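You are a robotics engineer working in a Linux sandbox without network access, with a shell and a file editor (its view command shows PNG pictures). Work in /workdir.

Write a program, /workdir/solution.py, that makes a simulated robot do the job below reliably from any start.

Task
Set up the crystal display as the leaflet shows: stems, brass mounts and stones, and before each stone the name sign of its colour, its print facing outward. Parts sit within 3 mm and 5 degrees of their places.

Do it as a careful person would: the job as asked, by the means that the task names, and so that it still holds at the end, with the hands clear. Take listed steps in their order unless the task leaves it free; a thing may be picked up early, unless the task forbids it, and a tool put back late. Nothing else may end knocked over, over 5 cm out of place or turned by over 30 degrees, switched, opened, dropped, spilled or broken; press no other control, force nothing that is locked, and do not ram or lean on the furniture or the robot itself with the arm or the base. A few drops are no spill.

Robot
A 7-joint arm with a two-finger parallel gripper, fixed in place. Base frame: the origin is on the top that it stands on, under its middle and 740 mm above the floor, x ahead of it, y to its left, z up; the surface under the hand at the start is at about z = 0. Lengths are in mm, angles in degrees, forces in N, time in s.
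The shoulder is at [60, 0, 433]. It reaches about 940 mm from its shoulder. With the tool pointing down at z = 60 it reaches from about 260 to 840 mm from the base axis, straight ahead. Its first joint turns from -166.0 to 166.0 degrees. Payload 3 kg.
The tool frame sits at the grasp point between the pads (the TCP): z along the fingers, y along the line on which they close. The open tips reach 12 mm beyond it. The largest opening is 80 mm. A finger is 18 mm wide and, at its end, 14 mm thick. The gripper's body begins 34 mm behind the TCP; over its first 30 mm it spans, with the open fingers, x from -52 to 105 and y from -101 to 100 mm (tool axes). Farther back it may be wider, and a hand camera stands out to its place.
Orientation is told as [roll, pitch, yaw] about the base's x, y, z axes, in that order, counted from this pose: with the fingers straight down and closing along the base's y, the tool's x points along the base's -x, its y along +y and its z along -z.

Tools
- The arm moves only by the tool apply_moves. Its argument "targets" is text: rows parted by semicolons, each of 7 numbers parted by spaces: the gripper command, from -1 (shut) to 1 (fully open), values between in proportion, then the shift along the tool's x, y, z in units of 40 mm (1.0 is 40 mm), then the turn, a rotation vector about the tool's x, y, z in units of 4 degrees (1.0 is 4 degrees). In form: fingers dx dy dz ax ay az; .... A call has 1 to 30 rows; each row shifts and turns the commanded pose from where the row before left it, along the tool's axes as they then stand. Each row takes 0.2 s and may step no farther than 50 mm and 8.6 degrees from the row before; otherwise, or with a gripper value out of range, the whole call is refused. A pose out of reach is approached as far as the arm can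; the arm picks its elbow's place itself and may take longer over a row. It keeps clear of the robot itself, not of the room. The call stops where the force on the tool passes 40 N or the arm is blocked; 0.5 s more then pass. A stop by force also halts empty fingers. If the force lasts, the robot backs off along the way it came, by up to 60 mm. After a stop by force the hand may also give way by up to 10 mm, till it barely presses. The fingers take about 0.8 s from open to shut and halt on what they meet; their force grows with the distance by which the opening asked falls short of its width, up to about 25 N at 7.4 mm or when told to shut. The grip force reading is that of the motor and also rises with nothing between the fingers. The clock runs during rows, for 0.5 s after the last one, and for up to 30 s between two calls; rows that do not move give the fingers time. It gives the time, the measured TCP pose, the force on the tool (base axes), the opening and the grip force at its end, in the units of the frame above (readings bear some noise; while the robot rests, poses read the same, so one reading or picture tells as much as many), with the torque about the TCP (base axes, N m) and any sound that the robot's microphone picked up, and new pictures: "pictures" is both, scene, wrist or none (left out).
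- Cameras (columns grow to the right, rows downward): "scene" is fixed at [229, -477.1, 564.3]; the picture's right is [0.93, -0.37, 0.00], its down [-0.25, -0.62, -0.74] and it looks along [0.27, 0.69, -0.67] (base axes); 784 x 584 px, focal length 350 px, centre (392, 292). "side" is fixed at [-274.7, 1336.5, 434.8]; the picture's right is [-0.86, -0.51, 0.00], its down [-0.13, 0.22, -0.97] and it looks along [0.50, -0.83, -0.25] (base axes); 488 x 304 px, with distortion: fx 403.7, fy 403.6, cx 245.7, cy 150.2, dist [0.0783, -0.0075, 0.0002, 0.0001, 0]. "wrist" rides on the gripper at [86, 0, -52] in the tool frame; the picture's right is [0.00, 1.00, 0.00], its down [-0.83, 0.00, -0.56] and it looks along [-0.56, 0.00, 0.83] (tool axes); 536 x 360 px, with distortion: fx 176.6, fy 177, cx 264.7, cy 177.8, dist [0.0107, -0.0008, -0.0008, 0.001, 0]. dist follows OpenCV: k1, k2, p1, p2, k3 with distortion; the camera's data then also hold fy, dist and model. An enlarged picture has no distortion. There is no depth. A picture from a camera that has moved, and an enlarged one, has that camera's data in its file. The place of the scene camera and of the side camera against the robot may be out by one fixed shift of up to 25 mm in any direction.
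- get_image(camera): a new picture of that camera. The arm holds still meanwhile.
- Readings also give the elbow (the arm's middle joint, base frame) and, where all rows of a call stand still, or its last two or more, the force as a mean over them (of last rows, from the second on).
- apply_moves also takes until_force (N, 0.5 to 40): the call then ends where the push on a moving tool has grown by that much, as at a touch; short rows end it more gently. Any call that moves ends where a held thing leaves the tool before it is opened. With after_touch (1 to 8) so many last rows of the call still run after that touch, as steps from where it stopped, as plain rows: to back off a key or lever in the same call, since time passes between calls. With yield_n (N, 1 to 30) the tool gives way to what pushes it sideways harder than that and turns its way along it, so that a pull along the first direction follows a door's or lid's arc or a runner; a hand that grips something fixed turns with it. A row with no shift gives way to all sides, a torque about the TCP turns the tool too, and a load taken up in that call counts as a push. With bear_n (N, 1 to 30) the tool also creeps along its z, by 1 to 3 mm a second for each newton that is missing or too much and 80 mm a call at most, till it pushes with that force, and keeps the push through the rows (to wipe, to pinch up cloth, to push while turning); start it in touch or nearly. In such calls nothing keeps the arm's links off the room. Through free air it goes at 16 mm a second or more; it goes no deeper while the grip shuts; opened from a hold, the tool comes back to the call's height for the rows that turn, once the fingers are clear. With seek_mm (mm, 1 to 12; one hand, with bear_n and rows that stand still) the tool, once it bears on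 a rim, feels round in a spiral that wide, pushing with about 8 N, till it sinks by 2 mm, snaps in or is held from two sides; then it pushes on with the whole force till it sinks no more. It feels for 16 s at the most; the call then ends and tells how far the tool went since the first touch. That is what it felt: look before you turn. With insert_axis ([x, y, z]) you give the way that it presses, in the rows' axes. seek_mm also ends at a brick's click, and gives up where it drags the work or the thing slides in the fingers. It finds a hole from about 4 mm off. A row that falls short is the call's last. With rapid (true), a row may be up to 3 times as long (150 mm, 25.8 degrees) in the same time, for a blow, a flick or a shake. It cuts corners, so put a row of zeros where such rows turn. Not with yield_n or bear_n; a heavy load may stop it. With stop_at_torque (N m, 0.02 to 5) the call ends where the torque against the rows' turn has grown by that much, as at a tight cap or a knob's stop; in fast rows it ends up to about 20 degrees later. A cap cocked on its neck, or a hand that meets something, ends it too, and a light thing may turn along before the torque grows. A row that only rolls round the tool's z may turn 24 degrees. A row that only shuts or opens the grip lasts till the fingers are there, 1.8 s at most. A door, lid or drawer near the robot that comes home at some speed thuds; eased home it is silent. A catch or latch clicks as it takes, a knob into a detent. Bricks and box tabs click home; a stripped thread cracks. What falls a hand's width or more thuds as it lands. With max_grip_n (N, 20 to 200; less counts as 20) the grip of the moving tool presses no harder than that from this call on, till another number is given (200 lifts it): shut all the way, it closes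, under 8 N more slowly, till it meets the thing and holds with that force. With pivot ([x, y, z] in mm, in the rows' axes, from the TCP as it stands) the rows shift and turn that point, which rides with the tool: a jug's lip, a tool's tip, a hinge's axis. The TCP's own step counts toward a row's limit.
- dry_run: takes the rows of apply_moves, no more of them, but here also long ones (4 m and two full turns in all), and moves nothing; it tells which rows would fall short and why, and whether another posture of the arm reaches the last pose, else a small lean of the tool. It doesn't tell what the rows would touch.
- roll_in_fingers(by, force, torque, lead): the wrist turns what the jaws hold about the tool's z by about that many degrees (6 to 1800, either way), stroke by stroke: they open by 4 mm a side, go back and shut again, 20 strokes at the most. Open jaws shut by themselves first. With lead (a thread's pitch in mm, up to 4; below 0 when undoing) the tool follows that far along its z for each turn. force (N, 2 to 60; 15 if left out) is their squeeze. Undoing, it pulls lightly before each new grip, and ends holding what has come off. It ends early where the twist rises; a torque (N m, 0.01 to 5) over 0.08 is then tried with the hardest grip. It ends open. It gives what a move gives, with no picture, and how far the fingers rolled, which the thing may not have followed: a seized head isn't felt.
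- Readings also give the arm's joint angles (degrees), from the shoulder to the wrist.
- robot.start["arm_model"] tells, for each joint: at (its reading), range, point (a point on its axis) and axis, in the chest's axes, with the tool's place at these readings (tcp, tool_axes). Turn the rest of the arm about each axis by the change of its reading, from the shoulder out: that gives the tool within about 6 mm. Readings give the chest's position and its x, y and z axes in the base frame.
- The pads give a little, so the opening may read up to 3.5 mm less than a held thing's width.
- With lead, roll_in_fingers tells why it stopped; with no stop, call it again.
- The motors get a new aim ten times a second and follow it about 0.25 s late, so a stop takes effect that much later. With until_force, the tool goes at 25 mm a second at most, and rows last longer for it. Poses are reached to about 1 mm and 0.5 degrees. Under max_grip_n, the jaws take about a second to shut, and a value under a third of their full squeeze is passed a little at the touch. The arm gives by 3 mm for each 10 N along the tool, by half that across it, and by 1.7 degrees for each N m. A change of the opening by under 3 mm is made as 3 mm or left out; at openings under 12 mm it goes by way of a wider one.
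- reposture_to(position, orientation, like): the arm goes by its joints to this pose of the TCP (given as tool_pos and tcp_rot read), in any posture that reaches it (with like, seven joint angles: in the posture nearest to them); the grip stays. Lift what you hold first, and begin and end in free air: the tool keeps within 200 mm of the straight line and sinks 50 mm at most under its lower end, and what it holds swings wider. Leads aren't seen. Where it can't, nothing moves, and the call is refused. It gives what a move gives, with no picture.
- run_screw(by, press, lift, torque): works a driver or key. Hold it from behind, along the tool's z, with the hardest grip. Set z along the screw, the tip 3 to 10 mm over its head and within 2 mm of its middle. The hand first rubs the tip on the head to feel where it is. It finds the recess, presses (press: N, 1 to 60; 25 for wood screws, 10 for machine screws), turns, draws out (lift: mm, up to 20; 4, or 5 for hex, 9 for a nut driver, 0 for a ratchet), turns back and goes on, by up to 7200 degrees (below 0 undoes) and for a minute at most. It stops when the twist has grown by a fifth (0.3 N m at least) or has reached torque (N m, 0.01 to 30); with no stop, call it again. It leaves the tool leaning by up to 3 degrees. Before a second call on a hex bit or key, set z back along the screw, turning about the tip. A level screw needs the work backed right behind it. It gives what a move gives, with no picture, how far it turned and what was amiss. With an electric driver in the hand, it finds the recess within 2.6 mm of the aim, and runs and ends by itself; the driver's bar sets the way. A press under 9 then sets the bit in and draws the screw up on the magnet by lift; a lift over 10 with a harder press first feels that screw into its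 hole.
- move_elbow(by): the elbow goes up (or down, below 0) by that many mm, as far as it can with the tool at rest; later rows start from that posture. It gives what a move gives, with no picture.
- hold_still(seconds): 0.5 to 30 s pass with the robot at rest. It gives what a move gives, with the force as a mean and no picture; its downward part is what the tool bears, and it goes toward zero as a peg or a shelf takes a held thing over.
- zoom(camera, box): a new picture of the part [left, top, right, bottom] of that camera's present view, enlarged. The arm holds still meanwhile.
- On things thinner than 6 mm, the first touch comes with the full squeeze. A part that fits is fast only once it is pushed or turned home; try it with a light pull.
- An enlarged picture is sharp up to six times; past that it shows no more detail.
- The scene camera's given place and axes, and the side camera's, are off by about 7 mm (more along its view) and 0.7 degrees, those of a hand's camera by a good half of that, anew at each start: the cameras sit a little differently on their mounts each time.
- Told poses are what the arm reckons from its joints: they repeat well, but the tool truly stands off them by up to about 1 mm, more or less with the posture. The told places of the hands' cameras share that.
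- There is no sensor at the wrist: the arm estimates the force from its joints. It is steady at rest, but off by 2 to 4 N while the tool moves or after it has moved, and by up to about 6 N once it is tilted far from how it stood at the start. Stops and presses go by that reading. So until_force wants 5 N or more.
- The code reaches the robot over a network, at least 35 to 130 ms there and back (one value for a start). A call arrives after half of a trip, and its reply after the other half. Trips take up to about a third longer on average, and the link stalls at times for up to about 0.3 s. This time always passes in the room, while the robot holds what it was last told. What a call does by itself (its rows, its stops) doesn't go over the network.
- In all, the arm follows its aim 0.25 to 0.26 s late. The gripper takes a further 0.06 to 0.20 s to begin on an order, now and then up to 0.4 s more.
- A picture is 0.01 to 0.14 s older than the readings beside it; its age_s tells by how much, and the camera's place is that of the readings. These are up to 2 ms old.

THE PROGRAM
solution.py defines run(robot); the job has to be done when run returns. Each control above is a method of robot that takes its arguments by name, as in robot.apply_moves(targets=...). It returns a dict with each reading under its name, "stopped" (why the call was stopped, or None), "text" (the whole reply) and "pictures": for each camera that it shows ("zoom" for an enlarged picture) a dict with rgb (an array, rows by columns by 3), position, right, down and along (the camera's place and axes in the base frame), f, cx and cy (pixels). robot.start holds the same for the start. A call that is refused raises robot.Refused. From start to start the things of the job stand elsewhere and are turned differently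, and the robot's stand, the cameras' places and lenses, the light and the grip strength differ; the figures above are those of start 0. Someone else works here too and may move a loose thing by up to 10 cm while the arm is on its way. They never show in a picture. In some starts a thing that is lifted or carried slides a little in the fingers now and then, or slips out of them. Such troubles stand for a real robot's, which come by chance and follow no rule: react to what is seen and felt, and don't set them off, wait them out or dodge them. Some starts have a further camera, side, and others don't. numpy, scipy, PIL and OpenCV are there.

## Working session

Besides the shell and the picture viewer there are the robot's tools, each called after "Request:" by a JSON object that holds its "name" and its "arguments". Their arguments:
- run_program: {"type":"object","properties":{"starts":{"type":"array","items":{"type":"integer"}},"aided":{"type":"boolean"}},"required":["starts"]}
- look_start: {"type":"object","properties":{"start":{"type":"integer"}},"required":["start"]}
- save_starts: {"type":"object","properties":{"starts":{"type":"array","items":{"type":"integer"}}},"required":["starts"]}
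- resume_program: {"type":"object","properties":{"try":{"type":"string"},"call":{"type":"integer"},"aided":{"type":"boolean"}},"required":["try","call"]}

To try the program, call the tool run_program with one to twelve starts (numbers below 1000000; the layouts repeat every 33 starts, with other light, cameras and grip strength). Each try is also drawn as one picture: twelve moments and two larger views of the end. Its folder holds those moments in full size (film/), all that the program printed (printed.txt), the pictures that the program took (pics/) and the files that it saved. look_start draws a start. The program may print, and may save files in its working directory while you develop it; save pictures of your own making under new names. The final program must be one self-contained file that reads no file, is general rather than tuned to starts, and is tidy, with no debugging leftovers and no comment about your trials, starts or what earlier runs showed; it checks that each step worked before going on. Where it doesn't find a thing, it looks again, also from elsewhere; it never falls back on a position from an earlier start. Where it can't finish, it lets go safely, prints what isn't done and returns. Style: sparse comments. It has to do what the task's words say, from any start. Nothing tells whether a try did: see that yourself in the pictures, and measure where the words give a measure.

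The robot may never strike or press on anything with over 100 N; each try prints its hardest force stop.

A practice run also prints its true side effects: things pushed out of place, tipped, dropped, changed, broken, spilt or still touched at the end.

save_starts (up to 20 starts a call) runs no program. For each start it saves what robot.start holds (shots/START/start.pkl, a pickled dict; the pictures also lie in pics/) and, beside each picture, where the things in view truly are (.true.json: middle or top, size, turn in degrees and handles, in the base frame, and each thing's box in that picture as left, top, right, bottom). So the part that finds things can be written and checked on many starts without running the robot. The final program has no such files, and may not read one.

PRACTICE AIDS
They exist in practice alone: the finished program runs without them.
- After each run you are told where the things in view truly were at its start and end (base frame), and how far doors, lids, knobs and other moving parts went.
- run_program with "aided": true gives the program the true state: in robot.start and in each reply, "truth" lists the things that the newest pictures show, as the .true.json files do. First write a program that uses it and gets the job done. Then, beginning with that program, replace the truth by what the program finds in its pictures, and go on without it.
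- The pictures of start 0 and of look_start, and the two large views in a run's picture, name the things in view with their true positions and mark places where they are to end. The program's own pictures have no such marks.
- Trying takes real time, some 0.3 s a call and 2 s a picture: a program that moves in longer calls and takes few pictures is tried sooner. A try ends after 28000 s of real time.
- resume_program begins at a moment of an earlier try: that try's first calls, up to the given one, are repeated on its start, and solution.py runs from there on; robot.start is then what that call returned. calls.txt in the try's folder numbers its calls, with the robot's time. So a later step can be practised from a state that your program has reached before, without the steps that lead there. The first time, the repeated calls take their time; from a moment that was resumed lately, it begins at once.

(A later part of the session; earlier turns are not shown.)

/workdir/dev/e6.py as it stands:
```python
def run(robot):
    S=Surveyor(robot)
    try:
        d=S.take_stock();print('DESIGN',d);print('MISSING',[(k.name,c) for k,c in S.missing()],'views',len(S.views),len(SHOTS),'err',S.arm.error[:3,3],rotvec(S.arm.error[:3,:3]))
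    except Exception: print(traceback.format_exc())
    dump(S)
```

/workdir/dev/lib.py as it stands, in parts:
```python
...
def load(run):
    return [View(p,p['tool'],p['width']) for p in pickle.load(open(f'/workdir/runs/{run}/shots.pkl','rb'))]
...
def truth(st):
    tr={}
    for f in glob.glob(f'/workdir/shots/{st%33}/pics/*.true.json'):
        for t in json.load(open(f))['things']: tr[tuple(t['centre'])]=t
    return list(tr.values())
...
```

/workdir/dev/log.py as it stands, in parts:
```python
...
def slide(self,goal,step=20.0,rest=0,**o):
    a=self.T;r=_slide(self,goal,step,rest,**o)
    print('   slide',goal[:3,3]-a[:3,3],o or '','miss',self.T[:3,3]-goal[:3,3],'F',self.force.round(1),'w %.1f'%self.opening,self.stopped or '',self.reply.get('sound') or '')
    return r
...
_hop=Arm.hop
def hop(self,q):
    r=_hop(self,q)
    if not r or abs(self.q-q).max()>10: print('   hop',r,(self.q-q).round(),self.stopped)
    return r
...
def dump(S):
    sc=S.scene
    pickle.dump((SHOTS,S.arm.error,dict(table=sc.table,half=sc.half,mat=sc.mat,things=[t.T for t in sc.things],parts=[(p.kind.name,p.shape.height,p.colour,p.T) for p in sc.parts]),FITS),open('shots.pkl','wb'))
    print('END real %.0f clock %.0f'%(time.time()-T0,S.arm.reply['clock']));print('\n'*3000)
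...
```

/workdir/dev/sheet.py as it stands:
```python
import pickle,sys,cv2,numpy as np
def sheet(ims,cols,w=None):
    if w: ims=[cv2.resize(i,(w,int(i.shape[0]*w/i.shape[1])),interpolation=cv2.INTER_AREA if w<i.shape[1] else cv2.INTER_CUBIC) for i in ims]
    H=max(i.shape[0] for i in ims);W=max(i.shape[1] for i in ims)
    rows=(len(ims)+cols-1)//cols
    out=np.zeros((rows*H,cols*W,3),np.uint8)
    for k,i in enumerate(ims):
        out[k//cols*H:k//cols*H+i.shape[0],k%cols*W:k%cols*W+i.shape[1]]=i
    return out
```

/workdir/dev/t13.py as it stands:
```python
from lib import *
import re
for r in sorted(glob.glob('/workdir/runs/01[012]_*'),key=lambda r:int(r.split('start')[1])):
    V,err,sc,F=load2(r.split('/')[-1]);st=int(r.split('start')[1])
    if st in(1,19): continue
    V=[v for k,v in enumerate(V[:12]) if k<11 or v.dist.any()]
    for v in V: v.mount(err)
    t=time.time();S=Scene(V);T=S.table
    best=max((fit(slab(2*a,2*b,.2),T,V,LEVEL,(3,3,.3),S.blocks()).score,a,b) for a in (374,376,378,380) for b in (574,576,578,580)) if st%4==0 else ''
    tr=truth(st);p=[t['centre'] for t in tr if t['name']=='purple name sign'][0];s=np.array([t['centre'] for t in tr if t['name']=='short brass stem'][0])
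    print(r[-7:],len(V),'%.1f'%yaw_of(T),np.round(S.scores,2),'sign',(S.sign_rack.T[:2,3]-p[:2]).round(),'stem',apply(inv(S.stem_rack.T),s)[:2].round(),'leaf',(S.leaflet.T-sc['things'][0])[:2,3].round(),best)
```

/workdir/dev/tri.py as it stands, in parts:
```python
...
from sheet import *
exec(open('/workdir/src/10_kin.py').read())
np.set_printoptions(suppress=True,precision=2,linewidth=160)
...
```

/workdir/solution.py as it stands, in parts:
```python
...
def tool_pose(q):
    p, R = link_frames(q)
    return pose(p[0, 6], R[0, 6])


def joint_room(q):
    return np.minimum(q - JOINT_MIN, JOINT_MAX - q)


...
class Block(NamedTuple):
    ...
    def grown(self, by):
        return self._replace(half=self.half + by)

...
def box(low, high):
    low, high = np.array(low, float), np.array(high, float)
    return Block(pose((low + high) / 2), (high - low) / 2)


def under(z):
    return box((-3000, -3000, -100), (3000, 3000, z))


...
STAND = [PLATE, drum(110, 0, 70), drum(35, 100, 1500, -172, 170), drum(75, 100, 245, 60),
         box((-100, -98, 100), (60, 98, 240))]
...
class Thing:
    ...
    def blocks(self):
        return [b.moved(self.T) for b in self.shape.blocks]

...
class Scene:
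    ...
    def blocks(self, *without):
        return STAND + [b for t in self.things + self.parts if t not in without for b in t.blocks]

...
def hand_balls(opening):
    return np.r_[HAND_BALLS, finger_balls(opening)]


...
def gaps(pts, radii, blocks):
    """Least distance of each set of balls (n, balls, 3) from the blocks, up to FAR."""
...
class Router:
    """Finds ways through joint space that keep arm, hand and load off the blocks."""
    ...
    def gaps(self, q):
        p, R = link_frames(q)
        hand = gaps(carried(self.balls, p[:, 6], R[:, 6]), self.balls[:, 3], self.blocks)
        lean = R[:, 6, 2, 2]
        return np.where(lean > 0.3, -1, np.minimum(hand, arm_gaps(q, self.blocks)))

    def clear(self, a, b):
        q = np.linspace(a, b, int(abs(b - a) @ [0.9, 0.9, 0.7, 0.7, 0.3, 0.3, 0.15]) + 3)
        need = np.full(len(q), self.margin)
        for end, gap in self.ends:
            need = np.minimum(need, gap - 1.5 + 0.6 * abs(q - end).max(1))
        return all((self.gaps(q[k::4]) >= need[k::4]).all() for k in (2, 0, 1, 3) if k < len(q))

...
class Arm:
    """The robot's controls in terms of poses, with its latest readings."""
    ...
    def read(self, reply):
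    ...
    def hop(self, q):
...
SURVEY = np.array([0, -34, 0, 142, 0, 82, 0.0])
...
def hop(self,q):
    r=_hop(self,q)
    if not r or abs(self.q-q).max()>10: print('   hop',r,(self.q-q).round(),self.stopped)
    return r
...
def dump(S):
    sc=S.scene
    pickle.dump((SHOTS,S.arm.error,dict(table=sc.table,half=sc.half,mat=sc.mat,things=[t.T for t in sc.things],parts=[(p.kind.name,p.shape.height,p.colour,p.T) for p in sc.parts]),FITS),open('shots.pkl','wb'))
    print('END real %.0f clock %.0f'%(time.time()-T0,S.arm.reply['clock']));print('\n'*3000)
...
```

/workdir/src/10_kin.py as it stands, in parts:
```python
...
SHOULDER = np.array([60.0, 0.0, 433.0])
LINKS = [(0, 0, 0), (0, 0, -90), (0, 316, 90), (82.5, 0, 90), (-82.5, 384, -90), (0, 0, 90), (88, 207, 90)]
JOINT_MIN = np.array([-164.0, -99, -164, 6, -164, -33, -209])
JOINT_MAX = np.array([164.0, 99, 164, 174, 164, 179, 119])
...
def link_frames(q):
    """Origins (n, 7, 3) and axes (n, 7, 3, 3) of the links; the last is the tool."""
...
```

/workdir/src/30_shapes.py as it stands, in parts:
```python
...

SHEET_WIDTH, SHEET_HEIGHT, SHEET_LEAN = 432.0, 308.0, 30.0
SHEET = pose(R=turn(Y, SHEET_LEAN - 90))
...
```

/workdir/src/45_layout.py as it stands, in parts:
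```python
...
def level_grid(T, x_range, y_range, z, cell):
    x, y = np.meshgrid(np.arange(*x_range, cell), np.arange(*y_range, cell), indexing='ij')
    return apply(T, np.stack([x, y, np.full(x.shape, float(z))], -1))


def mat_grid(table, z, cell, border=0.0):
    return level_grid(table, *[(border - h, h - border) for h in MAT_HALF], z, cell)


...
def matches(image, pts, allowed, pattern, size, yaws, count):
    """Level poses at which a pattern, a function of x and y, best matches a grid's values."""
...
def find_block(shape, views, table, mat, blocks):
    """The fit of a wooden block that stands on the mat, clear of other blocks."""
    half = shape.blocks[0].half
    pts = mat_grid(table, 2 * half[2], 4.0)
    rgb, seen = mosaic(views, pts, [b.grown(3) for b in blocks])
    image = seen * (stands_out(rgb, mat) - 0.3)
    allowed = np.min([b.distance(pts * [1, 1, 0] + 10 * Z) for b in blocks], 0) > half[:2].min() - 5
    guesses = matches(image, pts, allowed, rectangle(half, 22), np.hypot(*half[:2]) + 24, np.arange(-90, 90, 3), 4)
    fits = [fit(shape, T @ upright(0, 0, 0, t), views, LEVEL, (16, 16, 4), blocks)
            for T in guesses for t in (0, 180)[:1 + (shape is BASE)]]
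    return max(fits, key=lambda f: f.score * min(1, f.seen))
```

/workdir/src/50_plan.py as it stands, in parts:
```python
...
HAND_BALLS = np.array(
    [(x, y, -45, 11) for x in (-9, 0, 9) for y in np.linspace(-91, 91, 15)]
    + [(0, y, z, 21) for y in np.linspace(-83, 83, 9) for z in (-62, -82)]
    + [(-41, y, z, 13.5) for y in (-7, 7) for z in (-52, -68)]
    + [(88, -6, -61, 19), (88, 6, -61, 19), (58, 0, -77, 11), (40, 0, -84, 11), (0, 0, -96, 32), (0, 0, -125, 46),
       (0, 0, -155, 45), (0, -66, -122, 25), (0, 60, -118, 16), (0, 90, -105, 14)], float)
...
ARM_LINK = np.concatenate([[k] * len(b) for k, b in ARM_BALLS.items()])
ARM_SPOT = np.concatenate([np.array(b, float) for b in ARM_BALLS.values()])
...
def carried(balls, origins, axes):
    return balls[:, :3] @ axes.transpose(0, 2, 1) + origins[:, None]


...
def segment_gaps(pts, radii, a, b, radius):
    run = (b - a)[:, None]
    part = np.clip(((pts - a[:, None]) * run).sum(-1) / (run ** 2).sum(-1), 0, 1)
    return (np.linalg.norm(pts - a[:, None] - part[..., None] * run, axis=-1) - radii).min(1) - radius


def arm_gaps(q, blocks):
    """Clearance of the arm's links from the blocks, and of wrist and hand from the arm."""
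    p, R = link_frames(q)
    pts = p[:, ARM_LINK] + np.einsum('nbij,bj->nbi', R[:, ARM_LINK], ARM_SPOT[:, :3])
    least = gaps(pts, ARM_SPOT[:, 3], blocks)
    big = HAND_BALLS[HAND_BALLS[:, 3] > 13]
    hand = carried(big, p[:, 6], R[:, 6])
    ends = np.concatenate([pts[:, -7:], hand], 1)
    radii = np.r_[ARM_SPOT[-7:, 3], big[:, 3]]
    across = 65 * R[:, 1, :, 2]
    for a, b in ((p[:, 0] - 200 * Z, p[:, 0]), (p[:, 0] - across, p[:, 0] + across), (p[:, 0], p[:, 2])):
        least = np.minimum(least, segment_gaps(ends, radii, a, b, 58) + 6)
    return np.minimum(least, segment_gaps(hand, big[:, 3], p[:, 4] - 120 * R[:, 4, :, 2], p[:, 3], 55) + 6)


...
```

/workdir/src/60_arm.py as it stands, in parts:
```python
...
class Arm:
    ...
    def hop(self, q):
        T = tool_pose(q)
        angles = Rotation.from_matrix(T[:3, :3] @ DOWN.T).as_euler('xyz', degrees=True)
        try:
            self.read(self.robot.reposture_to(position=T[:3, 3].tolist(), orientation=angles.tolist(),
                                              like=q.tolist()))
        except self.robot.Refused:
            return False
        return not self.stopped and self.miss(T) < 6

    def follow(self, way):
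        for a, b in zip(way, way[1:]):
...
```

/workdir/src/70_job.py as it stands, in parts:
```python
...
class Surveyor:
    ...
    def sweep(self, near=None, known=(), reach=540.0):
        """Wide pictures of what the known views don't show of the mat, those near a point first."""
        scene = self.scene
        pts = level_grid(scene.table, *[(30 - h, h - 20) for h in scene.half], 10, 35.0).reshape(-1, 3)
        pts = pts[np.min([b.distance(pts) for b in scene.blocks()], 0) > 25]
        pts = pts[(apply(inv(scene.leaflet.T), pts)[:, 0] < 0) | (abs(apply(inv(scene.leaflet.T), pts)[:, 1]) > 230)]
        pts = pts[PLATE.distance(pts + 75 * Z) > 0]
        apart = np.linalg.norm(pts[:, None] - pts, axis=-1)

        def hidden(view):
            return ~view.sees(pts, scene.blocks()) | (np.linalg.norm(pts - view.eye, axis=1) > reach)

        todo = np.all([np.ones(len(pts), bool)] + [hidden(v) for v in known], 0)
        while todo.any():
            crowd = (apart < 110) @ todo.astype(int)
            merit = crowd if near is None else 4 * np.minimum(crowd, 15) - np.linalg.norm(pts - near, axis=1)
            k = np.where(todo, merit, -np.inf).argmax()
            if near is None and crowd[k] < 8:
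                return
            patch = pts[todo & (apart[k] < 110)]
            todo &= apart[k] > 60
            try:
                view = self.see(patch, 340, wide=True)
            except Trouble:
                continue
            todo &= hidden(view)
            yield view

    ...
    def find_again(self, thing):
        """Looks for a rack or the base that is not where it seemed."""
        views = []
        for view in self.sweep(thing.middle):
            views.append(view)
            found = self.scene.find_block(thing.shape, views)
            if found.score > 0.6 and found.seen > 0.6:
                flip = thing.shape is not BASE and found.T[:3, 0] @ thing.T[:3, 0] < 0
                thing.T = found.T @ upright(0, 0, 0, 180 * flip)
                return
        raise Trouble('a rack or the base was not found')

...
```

```bash
cd /workdir && python - <<'E'
def sub(f,a,b,n=1):
    s=open(f).read(); assert a in s,(f,a); open(f,'w').write(s.replace(a,b) if n==0 else s.replace(a,b,n))
sub('src/30_shapes.py',"432.0, 308.0, 30.0","424.0, 304.0, 29.5")
sub('src/45_layout.py',"pts = mat_grid(table, 2 * half[2], 4.0)","pts = mat_grid(table, 2 * half[2], 4.0, 20)")
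sub('src/45_layout.py',"    guesses = matches(","    allowed = ndimage.binary_erosion(allowed, iterations=2)\n    guesses = matches(")
f='src/70_job.py'
sub(f,"level_grid(scene.table, *[(30 - h, h - 20) for h in scene.half], 10, 35.0)","mat_grid(scene.table, 10, 35.0, 25)")
sub(f,"self.scene.find_block(thing.shape, views)","find_block(thing.shape, views, scene.table, scene.mat, scene.blocks(thing, *scene.parts))")
sub(f,"""        views = []
        for view in self.sweep(thing.middle):""","""        scene, views = self.scene, []
        for view in self.sweep(thing.middle):""")
sub(f,"found.score > 0.6 and found.seen > 0.6","found.score > 0.62 and found.seen > 0.6")
sub('dev/log.py',"half=sc.half,","")
sub('dev/log.py',"""    r=_hop(self,q)
""","""    if not hasattr(self.robot,'_rp'):
        rp=self.robot._rp=self.robot.reposture_to
        def wrapped(**k):
            try: return rp(**k)
            except Exception as e: print('   REFUSED',e,self.q.round(),np.round(k['like']),np.round(k['position']),np.round(k['orientation']));raise
        self.robot.reposture_to=wrapped
    r=_hop(self,q)
""")
E
cd dev; python t13.py | cut -c1-100 | sed 's/leaf.*//' | awk '{printf "%s | ", $0} NR%2==0{print ""}'; cd ..; cat src/*.py dev/log.py dev/e6.py > solution.py
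```

```text
_start0 11 0.1 [0.78 0.88 0.89 0.81 0.8 ] sign [ 0. -0.] stem [ -1. -51.]  | _start2 12 45.0 [0.8  0.91 0.89 0.86 0.78] sign [0. 0.] stem [ -1. -49.]  | 
_start3 12 45.0 [0.79 0.81 0.77 0.75 0.7 ] sign [-1. -0.] stem [ -1. -51.]  | _start4 11 0.1 [0.78 0.85 0.87 0.82 0.81] sign [-1.  0.] stem [  1. -49.]  | 
_start5 12 -0.5 [0.64 0.75 0.68 0.69 0.63] sign [-3. -4.] stem [ -1. -48.]  | _start6 12 45.1 [0.76 0.89 0.83 0.73 0.8 ] sign [1. 0.] stem [  1. -50.]  | 
_start7 12 -44.9 [0.78 0.92 0.85 0.81 0.85] sign [0. 1.] stem [  1. -50.]  | _start8 11 -0.1 [0.77 0.88 0.87 0.83 0.85] sign [ 0. -0.] stem [ -0. -49.]  | 
_start9 11 -0.1 [0.75 0.86 0.82 0.86 0.77] sign [-2. -0.] stem [  1. -49.]  | start10 12 45.0 [0.78 0.89 0.79 0.76 0.71] sign [ 1. -1.] stem [ -0. -49.]  | 
start11 12 45.0 [0.79 0.88 0.88 0.85 0.78] sign [ 0. -0.] stem [ -0. -50.]  | start12 12 45.0 [0.78 0.85 0.87 0.83 0.74] sign [-1.  0.] stem [ -0. -51.]  | 
start13 12 -0.1 [0.79 0.86 0.85 0.77 0.83] sign [-0.  0.] stem [ -1. -51.]  | start14 12 -45.1 [0.79 0.92 0.89 0.86 0.86] sign [-0. -0.] stem [ -1. -50.]  | 
start15 11 -0.1 [0.74 0.86 0.78 0.81 0.71] sign [-1. -0.] stem [  0. -50.]  | start16 12 -45.1 [0.77 0.93 0.85 0.77 0.81] sign [-0.  0.] stem [ -1. -49.]  | 
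start17 12 45.0 [0.78 0.87 0.87 0.82 0.74] sign [1. 1.] stem [ -1. -50.]  | start18 11 -0.1 [0.78 0.83 0.82 0.83 0.76] sign [0. 0.] stem [  0. -50.]  | 
```

Request:
{"name": "run_program", "arguments": {"starts": [1,19]}}

```text
start 1: the program ran to its end; ended at 53 s after 39 calls; force stops 0; side effects: none; picture: runs/013_start1/film.png
truly, at the start (base frame, mm): short brass stem middle [390.0, 338.0, 42.0], turned -92.0 degrees; brass mount middle [426.0, 205.0, 13.0], turned 81.0 degrees; purple amethyst stone middle [305.0, -324.0, 33.0], turned -155.0 degrees; purple name sign middle [338.0, -152.0, 28.0], turned -95.0 degrees; medium brass stem middle [394.0, 438.0, 57.0], turned -92.0 degrees; brass mount middle [150.0, 281.0, 13.0], turned -98.0 degrees; pink rose quartz stone middle [423.0, -284.0, 22.0], turned 6.0 degrees; pink name sign middle [417.0, -158.0, 28.0], turned -95.0 degrees; long brass stem middle [395.0, 488.0, 72.0], turned -92.0 degrees; brass mount middle [561.0, 493.0, 13.0], turned -93.0 degrees; green malachite stone middle [144.0, -254.0, 29.0], turned 168.0 degrees; green name sign middle [258.0, -145.0, 28.0], turned -95.0 degrees; medium brass stem middle [388.0, 288.0, 57.0], turned -92.0 degrees; brass mount middle [394.0, 144.0, 13.0], turned 86.0 degrees; blue lapis stone middle [198.0, -378.0, 35.0], turned 132.0 degrees; blue name sign middle [377.0, -155.0, 28.0], turned -95.0 degrees
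truly, at the end (base frame, mm): short brass stem middle [390.0, 338.0, 42.0], turned -92.0 degrees; brass mount middle [426.0, 205.0, 13.0], turned 81.0 degrees; purple amethyst stone middle [305.0, -324.0, 33.0], turned -155.0 degrees; purple name sign middle [338.0, -152.0, 28.0], turned -95.0 degrees; medium brass stem middle [394.0, 438.0, 57.0], turned -92.0 degrees; brass mount middle [150.0, 281.0, 13.0], turned -98.0 degrees; pink rose quartz stone middle [423.0, -284.0, 22.0], turned 6.0 degrees; pink name sign middle [417.0, -158.0, 28.0], turned -95.0 degrees; long brass stem middle [395.0, 488.0, 72.0], turned -92.0 degrees; brass mount middle [561.0, 493.0, 13.0], turned -93.0 degrees; green malachite stone middle [144.0, -254.0, 29.0], turned 168.0 degrees; green name sign middle [258.0, -145.0, 28.0], turned -95.0 degrees; medium brass stem middle [388.0, 288.0, 57.0], turned -92.0 degrees; brass mount middle [394.0, 144.0, 13.0], turned 86.0 degrees; blue lapis stone middle [198.0, -378.0, 35.0], turned 132.0 degrees; blue name sign middle [377.0, -155.0, 28.0], turned -95.0 degrees

start 19: the program ran to its end; ended at 41 s after 34 calls; force stops 0; side effects: none; picture: runs/013_start19/film.png
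truly, at the start (base frame, mm): short brass stem middle [265.0, 315.0, 42.0], turned -45.0 degrees; brass mount middle [185.0, 530.0, 13.0], turned 60.0 degrees; purple amethyst stone middle [678.0, -166.0, 33.0], turned 52.0 degrees; purple name sign middle [571.0, -65.0, 28.0], turned -46.0 degrees; medium brass stem middle [194.0, 385.0, 57.0], turned -45.0 degrees; brass mount middle [170.0, 184.0, 13.0], turned -18.0 degrees; pink rose quartz stone middle [432.0, -213.0, 22.0], turned 22.0 degrees; pink name sign middle [628.0, -9.0, 28.0], turned -46.0 degrees; long brass stem middle [159.0, 421.0, 72.0], turned -45.0 degrees; brass mount middle [65.0, 391.0, 13.0], turned -75.0 degrees; green malachite stone middle [323.0, -199.0, 29.0], turned 130.0 degrees; green name sign middle [514.0, -121.0, 28.0], turned -46.0 degrees; medium brass stem middle [301.0, 279.0, 57.0], turned -45.0 degrees; brass mount middle [415.0, 497.0, 13.0], turned 30.0 degrees; blue lapis stone middle [612.0, -243.0, 35.0], turned 39.0 degrees; blue name sign middle [599.0, -37.0, 28.0], turned -46.0 degrees
truly, at the end (base frame, mm): short brass stem middle [265.0, 315.0, 42.0], turned -45.0 degrees; brass mount middle [185.0, 530.0, 13.0], turned 60.0 degrees; purple amethyst stone middle [678.0, -166.0, 33.0], turned 52.0 degrees; purple name sign middle [571.0, -65.0, 28.0], turned -46.0 degrees; medium brass stem middle [194.0, 385.0, 57.0], turned -45.0 degrees; brass mount middle [170.0, 184.0, 13.0], turned -18.0 degrees; pink rose quartz stone middle [432.0, -213.0, 22.0], turned 22.0 degrees; pink name sign middle [628.0, -9.0, 28.0], turned -46.0 degrees; long brass stem middle [159.0, 421.0, 72.0], turned -45.0 degrees; brass mount middle [65.0, 391.0, 13.0], turned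 -75.0 degrees; green malachite stone middle [323.0, -199.0, 29.0], turned 130.0 degrees; green name sign middle [514.0, -121.0, 28.0], turned -46.0 degrees; medium brass stem middle [301.0, 279.0, 57.0], turned -45.0 degrees; brass mount middle [415.0, 497.0, 13.0], turned 30.0 degrees; blue lapis stone middle [612.0, -243.0, 35.0], turned 39.0 degrees; blue name sign middle [599.0, -37.0, 28.0], turned -46.0 degrees
```

```bash
cd /workdir/runs; grep -h -E 'REFUSED|hop|Trouble|Error' 013*/printed.txt | cut -c1-400
```

```text
   REFUSED it found no way there; nothing moved [ -75.   43.  121.  152.  -44.   70. -192.] [ -54.   19.   86.  164.  -56.   34. -185.] [289. 202. 179.] [  0. -10. -90.]
   hop False [-22.  23.  35. -11.  12.  36.  -7.] None
   REFUSED it found no way there; nothing moved [ -76.   46.  124.  150.  -42.   76. -192.] [ -54.   19.   86.  164.  -56.   34. -185.] [289. 202. 179.] [  0. -10. -90.]
   hop False [-22.  26.  38. -14.  14.  42.  -7.] None
   REFUSED it found no way there; nothing moved [ -76.   47.  128.  148.  -40.   80. -193.] [ -54.   19.   86.  164.  -56.   34. -185.] [289. 202. 179.] [  0. -10. -90.]
   hop False [-23.  28.  42. -16.  16.  46.  -8.] None
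   REFUSED it found no way there; nothing moved [ -64.   36.  107.  154.  -49.   61. -188.] [ -54.   19.   86.  164.  -56.   34. -185.] [289. 202. 179.] [  0. -10. -90.]
   hop False [-10.  16.  21. -10.   7.  27.  -3.] None
    raise Trouble('found no way')
<run_path>.Trouble: found no way
   REFUSED it found no way there; nothing moved [ -80.    7.   84.  162.  -24.   28. -183.] [ -69.   -2.   81.  162.  -65.   12. -174.] [411. 102. 205.] [  18.   -4. -112.]
   hop False [-10.   9.   4.  -0.  41.  16.  -9.] None
   REFUSED it found no way there; nothing moved [-104.   17.  107.  162.  -34.   38. -175.] [ -86.    4.   96.  162.  -72.   18. -169.] [406.  97. 203.] [  17.   -5. -113.]
   hop False [-18.  12.  11.  -0.  37.  20.  -6.] None
   REFUSED it found no way there; nothing moved [ -87.   13.   98.  161.  -76.   27. -166.] [ -70.   -5.   87.  162. -110.    2. -162.] [348. 149. 197.] [ 19.  -8. -71.]
   hop False [-18.  18.  10.  -1.  34.  26.  -4.] None
   REFUSED it found no way there; nothing moved [ -98.   25.  109.  162.  -75.   39. -170.] [ -73.    2.   91.  162. -110.    9. -163.] [353. 158. 198.] [ 21.  -7. -71.]
   hop False [-25.  23.  18.  -0.  36.  30.  -7.] None
    raise Trouble('found no way')
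<run_path>.Trouble: found no way
```

```bash
cd /workdir && cat > dev/e8.py <<'E'
import pickle
def run(robot):
    arm=Arm(robot);rng=np.random.default_rng(0);log=[]
    blocks=[b.grown(8) for b in STAND]+[under(150),box((450,-2000,0),(2000,2000,2000))]
    R=Router(hand_balls(80),blocks,[]);R.margin=6;R.ends=[]
    arm.hop(np.r_[50,SURVEY[1:]])
    n=0
    while len(log)<420 and n<200000:
        n+=1
        q=arm.q+rng.uniform(-1,1,7)*[40,30,40,25,45,45,60]
        if joint_room(q).min()<2.5 or q[3]<125 or abs(q[0])>140: continue
        T=tool_pose(q)
        if T[2,2]>-0.5 or T[0,3]<-50 or (q[3]<155 and rng.uniform()<0.6): continue
        R.ends=[(arm.q,R.gaps(arm.q)[0])]
        if not R.clear(arm.q,q): continue
        a=arm.q;ok=arm.hop(q);log.append((a,q,ok,arm.q,arm.stopped))
        if arm.stopped: break
    pickle.dump(log,open('hops.pkl','wb'));print(len(log),sum(l[2] for l in log),n)
E
cat src/*.py dev/e8.py > solution.py
```

```text
(no output)
```

Request:
{"name": "run_program", "arguments": {"starts": [0]}}

```text
start 0: the program ran to its end; ended at 716 s after 421 calls; force stops 0; side effects: none; picture: runs/014_start0/film.png
truly, at the start (base frame, mm): short brass stem middle [435.0, 438.0, 42.0], turned -89.0 degrees; brass mount middle [207.0, 419.0, 13.0], turned -126.0 degrees; purple amethyst stone middle [151.0, -256.0, 33.0], turned -136.0 degrees; purple name sign middle [317.0, -65.0, 28.0], turned -95.0 degrees; medium brass stem middle [434.0, 538.0, 57.0], turned -89.0 degrees; brass mount middle [310.0, 667.0, 13.0], turned -10.0 degrees; pink rose quartz stone middle [445.0, -210.0, 22.0], turned -93.0 degrees; pink name sign middle [396.0, -73.0, 28.0], turned -95.0 degrees; long brass stem middle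 [434.0, 588.0, 72.0], turned -89.0 degrees; brass mount middle [164.0, 537.0, 13.0], turned -126.0 degrees; green malachite stone middle [405.0, -331.0, 29.0], turned 68.0 degrees; green name sign middle [237.0, -58.0, 28.0], turned -95.0 degrees; medium brass stem middle [436.0, 388.0, 57.0], turned -89.0 degrees; brass mount middle [531.0, 617.0, 13.0], turned -121.0 degrees; blue lapis stone middle [244.0, -230.0, 35.0], turned 173.0 degrees; blue name sign middle [357.0, -69.0, 28.0], turned -95.0 degrees
truly, at the end (base frame, mm): short brass stem middle [435.0, 438.0, 42.0], turned -89.0 degrees; brass mount middle [207.0, 419.0, 13.0], turned -126.0 degrees; purple amethyst stone middle [151.0, -256.0, 33.0], turned -136.0 degrees; purple name sign middle [317.0, -65.0, 28.0], turned -95.0 degrees; medium brass stem middle [434.0, 538.0, 57.0], turned -89.0 degrees; brass mount middle [310.0, 667.0, 13.0], turned -10.0 degrees; pink rose quartz stone middle [445.0, -210.0, 22.0], turned -93.0 degrees; pink name sign middle [396.0, -73.0, 28.0], turned -95.0 degrees; long brass stem middle [434.0, 588.0, 72.0], turned -89.0 degrees; brass mount middle [164.0, 537.0, 13.0], turned -126.0 degrees; green malachite stone middle [405.0, -331.0, 29.0], turned 68.0 degrees; green name sign middle [237.0, -58.0, 28.0], turned -95.0 degrees; medium brass stem middle [436.0, 388.0, 57.0], turned -89.0 degrees; brass mount middle [531.0, 617.0, 13.0], turned -121.0 degrees; blue lapis stone middle [244.0, -230.0, 35.0], turned 173.0 degrees; blue name sign middle [357.0, -69.0, 28.0], turned -95.0 degrees
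420 399 3610
```

```bash
cd /workdir/dev && cat > t14.py <<'E'
from lib import *
L=pickle.load(open('/workdir/runs/014_start0/hops.pkl','rb'))
def feats(q):
    p,R=link_frames(q);T=tool_pose(q)
    return 'gap %3.0f rW %3.0f'%(arm_gaps(q,[b.grown(8) for b in STAND])[0],np.linalg.norm(p[0,5]-SHOULDER))+' tcp %s'%T[:3,3].round()
print('refused')
for a,q,ok,b,st in L:
    if not ok: print(q.round(),feats(q),'moved' if abs(a-b).max()>1 else '', 'from',a.round())
A=np.array([l[1] for l in L if l[2]]);B=np.array([l[3] for l in L if l[2]])
print('reached range',B.min(0),B.max(0))
d=abs(A-B).max(1);print(np.percentile(d,[50,75,90,95,99,100]))
for i in np.argsort(-d)[:12]: print(A[i].round(),(B-A)[i].round(),feats(A[i]))
for lo in (125,150,158,162,166,170): 
    s=[l[2] for l in L if lo<=l[1][3]<lo+(25 if lo==125 else 8 if lo==150 else 4)];print(lo,len(s),np.mean(s) if s else 0)
E
python t14.py
```

```text
refused
[ 58. -73.  15. 139. -17.  94.  73.] gap  20 rW 406 tcp [149. 172. 687.]  from [ 18. -44.  25. 147.  -8.  60.  81.]
[  55.  -90. -110.  168.  -53.  101. -176.] gap  18 rW 248 tcp [171.  60. 225.]  from [  79.  -76.  -82.  163.  -47.   98. -184.]
[  87.  -86.  -64.  166.  -47.  126. -151.] gap  29 rW 256 tcp [216.   7. 330.]  from [  79.  -76.  -82.  163.  -47.   98. -184.]
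[  16.  -75.  -37.  157.   -7.  100. -191.] gap  60 rW 306 tcp [234. -50. 479.]  from [  40.  -88.  -71.  165.  -50.  125. -154.]
[  53.  -61.  -96.  169.  -54.   96. -121.] gap  14 rW 244 tcp [165. -48. 205.]  from [  40.  -88.  -71.  165.  -50.  125. -154.]
[  52.  -57.  -85.  166.  -71.   95. -127.] gap  15 rW 260 tcp [ 237. -138.  213.]  from [  29.  -78.  -45.  168.  -88.  108. -162.]
[116. -16. -67. 166. -73.  12. 100.] gap  22 rW 256 tcp [213. 320. 236.]  from [122. -46. -52. 151. -80.  10.  95.]
[  5. -21. -47. 170. -90.  22.  74.] gap   9 rW 236 tcp [ 344. -174.  247.]  from [ -7. -26. -14. 162. -82.  51.  32.]
[  3.  42. 103. 168. -57.  74. -56.] gap  15 rW 244 tcp [-13. 201. 215.]  from [ -15.   36.   88.  157.  -49.   51. -101.]
[ -74.   73.  134.  169.  -80.   32. -149.] gap  22 rW 239 tcp [187. 349. 510.]  from [ -45.   48.  138.  167.  -39.   45. -180.]
[ -26.   73.   88.  164. -115.   96. -146.] gap  27 rW 269 tcp [212. 335. 217.]  from [ -41.   60.  115.  155.  -87.  112. -159.]
[-59.  65. 104. 166. -66.  75. -87.] gap  26 rW 261 tcp [215. 239. 260.]  from [-82.  64. 135. 167. -21.  35. -52.]
[-49.  94.  99. 157. -31. 121. -43.] gap  14 rW 307 tcp [122. 131. 342.]  from [-43.  80. 124. 157. -18.  89.  -7.]
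[ -75.   51.  112.  169.  -72.   85. -171.] gap   8 rW 241 tcp [289. 124. 253.]  from [ -50.   34.  111.  154.  -54.   64. -131.]
[ -51.   11.  116.  168.  -59.    3. -108.] gap  33 rW 247 tcp [113. 356. 234.]  from [-50.  24.  87. 157. -57.  33. -67.]
[ -42.   50.   84.  162. -101.   25.  -36.] gap  28 rW 279 tcp [176. 359. 244.]  from [-50.  24.  87. 157. -57.  33. -67.]
[-11.  37.  84. 166. -80.  18. -23.] gap   6 rW 259 tcp [-18. 336. 222.]  from [-50.  24.  87. 157. -57.  33. -67.]
[ -40.   18.   67.  165. -156.  -26.  -34.] gap  23 rW 262 tcp [111. 169. 227.]  from [ -68.   -6.   73.  159. -124.  -15.  -80.]
[-135.  -16.   64.  165.  -56.  -15. -140.] gap  32 rW 266 tcp [ 262. -359.  276.]  from [-99. -37.  47. 165. -82.   9. -96.]
[ 36.  46. -76. 166. 151. -16. -87.] gap  15 rW 256 tcp [  19. -259.  286.]  from [  48.   24.  -90.  154.  150.  -28. -112.]
[  60.   38.  -61.  166.  155.  -12. -160.] gap  19 rW 260 tcp [ 169. -195.  215.]  from [  48.   24.  -90.  154.  150.  -28. -112.]
reached range [-128.7  -93.  -160.9  126.5 -156.8  -29.5 -201.9] [141.7  93.4 155.4 172.6 158.2 148.6 105.9]
[ 2.02  3.5   5.26  7.22 28.15 53.99]
[ 73. -90.  25. 166. -23.  74.  51.] [ 54.  14. -24.  -5. -31.  34.  35.] gap  22 rW 256 tcp [128. 205. 577.]
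[  6. -79. -45. 141. -37.  64. -25.] [-27.  21.  11.   2.  36. -10. -28.] gap  60 rW 395 tcp [ 272. -329.  625.]
[  7.  79. 114. 125. -63.  44.  47.] [-12. -24.  -1.   4.  35. -17. -21.] gap  60 rW 472 tcp [-28. 566. 605.]
[ 112.  -94.   21.  151.  -42.  123. -151.] [30. 12. -3. -4. -1. 21. 25.] gap  60 rW 340 tcp [124.  37. 651.]
[-106.    1.   10.  148.  -39.   17. -158.] [ 28.   0. -28.   0.   1.  -0.  -1.] gap  60 rW 357 tcp [  21. -486.  282.]
[ -61.    2.  156.  145.   -2.  -13. -105.] [ 17.   0. -14.  -0.  12.   0. -11.] gap  60 rW 374 tcp [  5. 582. 431.]
[ -44.    8.  124.  168.   37.   -9. -108.] [ -8.  -0.   4.   1. -15.   0.  12.] gap  60 rW 248 tcp [178. 376. 245.]
[137. -85. -22. 144. -33.  91. -96.] [-13.   5.   2.   1.   8.  -6.  -9.] gap  60 rW 377 tcp [106. 246. 637.]
[ 47. -87. -33. 161. -32.  46.  70.] [-8.  4.  4.  1. 12. -4. -9.] gap  60 rW 288 tcp [372.  51. 633.]
[ 115.  -87.  -39.  171.  -61.   40. -115.] [-9.  6.  5.  2. 12. -8. -8.] gap  44 rW 229 tcp [112. 329. 556.]
[-103.  -18.   56.  164. -150.   -9.  -77.] [  0.  -0.  -4.   2.   8.   0. -11.] gap  31 rW 268 tcp [ 235. -188.  224.]
[ -44.   10.  -50.  140.  -16.   -8. -162.] [ -1.   0.  -1.  -1. -11.   0.  10.] gap  60 rW 400 tcp [  47. -600.  365.]
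125 110 0.990909090909091
150 104 0.9807692307692307
158 58 1.0
162 59 0.864406779661017
166 68 0.8529411764705882
170 21 1.0
```

```bash
cd /workdir/dev && cat > t14.py <<'E'
from lib import *
L=pickle.load(open('/workdir/runs/014_start0/hops.pkl','rb'))
Q=np.array([l[1] for l in L]);ok=np.array([l[2] and abs(l[1]-l[3]).max()<12 for l in L]);
p,R=link_frames(Q)
pts = p[:, ARM_LINK] + np.einsum('nbij,bj->nbi', R[:, ARM_LINK], ARM_SPOT[:, :3])
big = HAND_BALLS[HAND_BALLS[:, 3] > 13];hand = carried(big, p[:, 6], R[:, 6]);across = 65 * R[:, 1, :, 2]
F={}
for gn,(P,r) in dict(fore=(pts[:,6:11],ARM_SPOT[6:11,3]),w5=(pts[:,11:13],ARM_SPOT[11:13,3]),w6=(pts[:,13:],ARM_SPOT[13:,3]),hand=(hand,big[:,3])).items():
    for sn,(a,b) in dict(col=(p[:,0]-200*Z,p[:,0]),acr=(p[:,0]-across,p[:,0]+across),upper=(p[:,0],p[:,2])).items():
        F[gn+'-'+sn]=segment_gaps(P,r,a,b,58)
    F[gn+'-stand']=gaps(P,r,STAND)
F['elbow-stand']=gaps(pts[:,:6],ARM_SPOT[:6,3],STAND)
F['hand-fore']=segment_gaps(hand, big[:, 3], p[:, 4] - 120 * R[:, 4, :, 2], p[:, 3], 55)
print(' '*34,*['%10s'%k for k in F])
print('%34s'%'accepted min',*['%10.0f'%v[ok].min() for v in F.values()])
print('%34s'%'accepted 3%',*['%10.0f'%np.percentile(v[ok],3) for v in F.values()])
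for i in np.nonzero(~ok)[0]: print('%34s'%Q[i,:6].round().astype(int),*['%10s'%(int(v[i]) if v[i]<np.percentile(v[ok],8) else '.') for v in F.values()])
E
python t14.py | sed 's/    / /g'
```

```text
          fore-col   fore-acr fore-upper fore-stand  w5-col  w5-acr   w5-upper   w5-stand  w6-col  w6-acr   w6-upper   w6-stand   hand-col   hand-acr hand-upper hand-stand elbow-stand  hand-fore
       accepted min   40   16   38   25   43   27   50   24   70   25   69   43   27   13   44   19   19   12
        accepted 3%   52   38   48   60   62   49   64   60  113   65  113   60   68   47   73   60   59   60
   [ 58 -73  15 139 -17  94]    .    .    .   55    .    .    .   27    .    .    .    .    .    .    .    .    .    .
   [ 73 -90  25 166 -23  74]    .    .    .    .    .    .    .   34    .    .    .   29    .    .  110    .    .    .
   [112 -94  21 151 -42 123]    .    .    .    .    .    .    .    .    .    .    .    .    .    .    .    .    .    .
   [  55  -90 -110  168  -53  101]   76   11    .    .   86   27   87    .    .    .    .    .   51    .  108   38    .    .
   [ 87 -86 -64 166 -47 126]    .   50    .    .    .   55    .    .    .    .    .    .   66   22   76    .    .    .
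   [ 16 -75 -37 157  -7 100]    .    .    .    .    .    .    .    .    .    .    .    .    .   84    .    .    .    .
   [ 53 -61 -96 169 -54  96]   70    7    .    .   81   23   81    .    .   76    .    .   54    .    .   42    .    .
   [ 52 -57 -85 166 -71  95]   70    8    .    .   82   24   82    .    .    .    .    .    .    .    .    .    .    .
   [137 -85 -22 144 -33  91]    .    .    .    .    .    .    .    .    .    .    .    .    .    .    .    .    .    .
   [116 -16 -67 166 -73  12]   65   15   59    .   74   30   77    .    .    .    .    .    .    .    .    .    .    .
   [ 47 -87 -33 161 -32  46]    .    .    .    .    .    .    .    .    .    .    .    .    .    .    .    .    .    .
   [  6 -79 -45 141 -37  64]    .    .    .    .    .    .    .    .    .    .    .    .    .    .    .    .    .    .
   [  5 -21 -47 170 -90  22]   40    3   38    .   49   18   51    .    .    .    .    .    .    .    .    .    .    .
   [-61   2 156 145  -2 -13]    .    .    .    .    .    .    .    .    .    .    .    .    .    .    .    .    .    .
   [  3  42 103 168 -57  74]   68   15   61    .   79   28   79   34    .   78    .   22   86   72    .   36    .    .
   [-44   8 124 168  37  -9]    .    .    .    .    .    .    .    .    .   82    .    .    .    .    .    .    .    .
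   [-74  73 134 169 -80  32]   45   15   42    .   56   29   56    .    .    .    .    .    .    .    .    .    .    .
   [ -26   73   88  164 -115   96]   80   21    .    .   87   36    .    .    .    .    .    .    .    .    .    .    .    .
   [-59  65 104 166 -66  75]   74   19    .    .   86   34   86    .    .    .    .    .    .    .    .    .    .    .
   [-49  94  99 157 -31 121]    .    .    .    .    .    .    .    .    .    .    .    .   71    7   71    .    .    .
   [  7  79 114 125 -63  44]    .    .    .    .    .    .    .    .    .    .    .    .    .    .    .    .    .    .
   [-75  51 112 169 -72  85]   51    1   47    .   62   17   62    .    .   79    .    .    .    .    .    .    .    .
   [-51  11 116 168 -59   3]   69   27    .    .   76   38   80    .    .    .    .    .    .    .    .    .    .    .
   [ -42   50   84  162 -101   25]   83   21    .    .   87   37    .    .    .    .    .    .    .    .    .    .    .    .
   [-11  37  84 166 -80  18]   65    0   58    .   70   17   77    .    .    .    .    .    .    .    .    .    .    .
   [ -40   18   67  165 -156  -26]    .    .    .    .    .    .    .    .   74   16   78    .   59   28   85   50    .   64
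   [-135  -16   64  165  -56  -15]    .   25    .    .    .   40    .    .    .    .    .    .    .    .    .    .    .    .
   [ 36  46 -76 166 151 -16]    .    .    .    .    .    .    .    .   74    9   74    .   81   39   95   48    .    .
   [ 60  38 -61 166 155 -12]    .    .    .    .    .    .    .    .   69   12   72    .   60   48  101   43    .    .
   [-106 1   10  148  -39   17]    .    .    .    .    .    .    .    .    .    .    .    .    .    .    .    .    .    .
```

```bash
cd /workdir/dev && cat >> t14.py <<'E'
ref=np.array([not l[2] for l in L])&(Q[:,1]>-70)|np.array([not l[2] and l[1][3]>160 for l in L])
ends=np.concatenate([pts[:,-7:],hand],1);radii=np.r_[ARM_SPOT[-7:,3],big[:,3]];ax=R[:,1,:,2]
res=[]
for a in range(55,125,10):
  for b in range(55,125,10):
    g=segment_gaps(ends,radii,p[:,0]-a*ax,p[:,0]+b*ax,58);th=g[ref].max();res.append(((g[ok]<=th).sum(),a,b,round(th),round(g[ok].min())))
print('RES',sorted(res)[:12])
E
python t14.py | grep RES
```

```text
RES [(np.int64(9), 65, 75, 23, 8), (np.int64(9), 75, 75, 23, 8), (np.int64(9), 75, 95, 15, 0), (np.int64(9), 75, 105, 14, -8), (np.int64(9), 85, 95, 15, 0), (np.int64(9), 85, 105, 13, -8), (np.int64(10), 65, 65, 27, 13), (np.int64(10), 95, 105, 13, -8), (np.int64(11), 65, 85, 23, 5), (np.int64(11), 75, 85, 19, 5), (np.int64(11), 75, 115, 14, -17), (np.int64(11), 85, 75, 23, 8)]
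```

```bash
cd /workdir && python - <<'E'
def sub(f,a,b,n=1):
    s=open(f).read(); assert a in s,(f,a); open(f,'w').write(s.replace(a,b) if n==0 else s.replace(a,b,n))
f='src/50_plan.py'
sub(f,"""    for a, b in ((p[:, 0] - 200 * Z, p[:, 0]), (p[:, 0] - across, p[:, 0] + across), (p[:, 0], p[:, 2])):
        least = np.minimum(least, segment_gaps(ends, radii, a, b, 58) + 6)
    return np.minimum(least, segment_gaps(hand, big[:, 3], p[:, 4] - 120 * R[:, 4, :, 2], p[:, 3], 55) + 6)""",
"""    for a, b, radius in ((p[:, 0] - 200 * Z, p[:, 0], 66), (p[:, 0] - across, p[:, 0] + across, 78),
                         (p[:, 0], p[:, 2], 66)):
        least = np.minimum(least, segment_gaps(ends, radii, a, b, radius))
    return np.minimum(least, segment_gaps(hand, big[:, 3], p[:, 4] - 120 * R[:, 4, :, 2], p[:, 3], 55))""")
sub('src/10_kin.py',"JOINT_MIN = np.array([-164.0, -99,","JOINT_MIN = np.array([-164.0, -70,")
f='src/60_arm.py'
sub(f,"""        except self.robot.Refused:
            return False
""","""        except self.robot.Refused:
            for step in np.linspace(self.q, q, int(abs(q - self.q).max() / 8) + 2)[1:]:
                if not self.slide(tool_pose(step)):
                    return False
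""")
E
cat src/*.py dev/log.py dev/e6.py > solution.py
```

```text
(no output)
```

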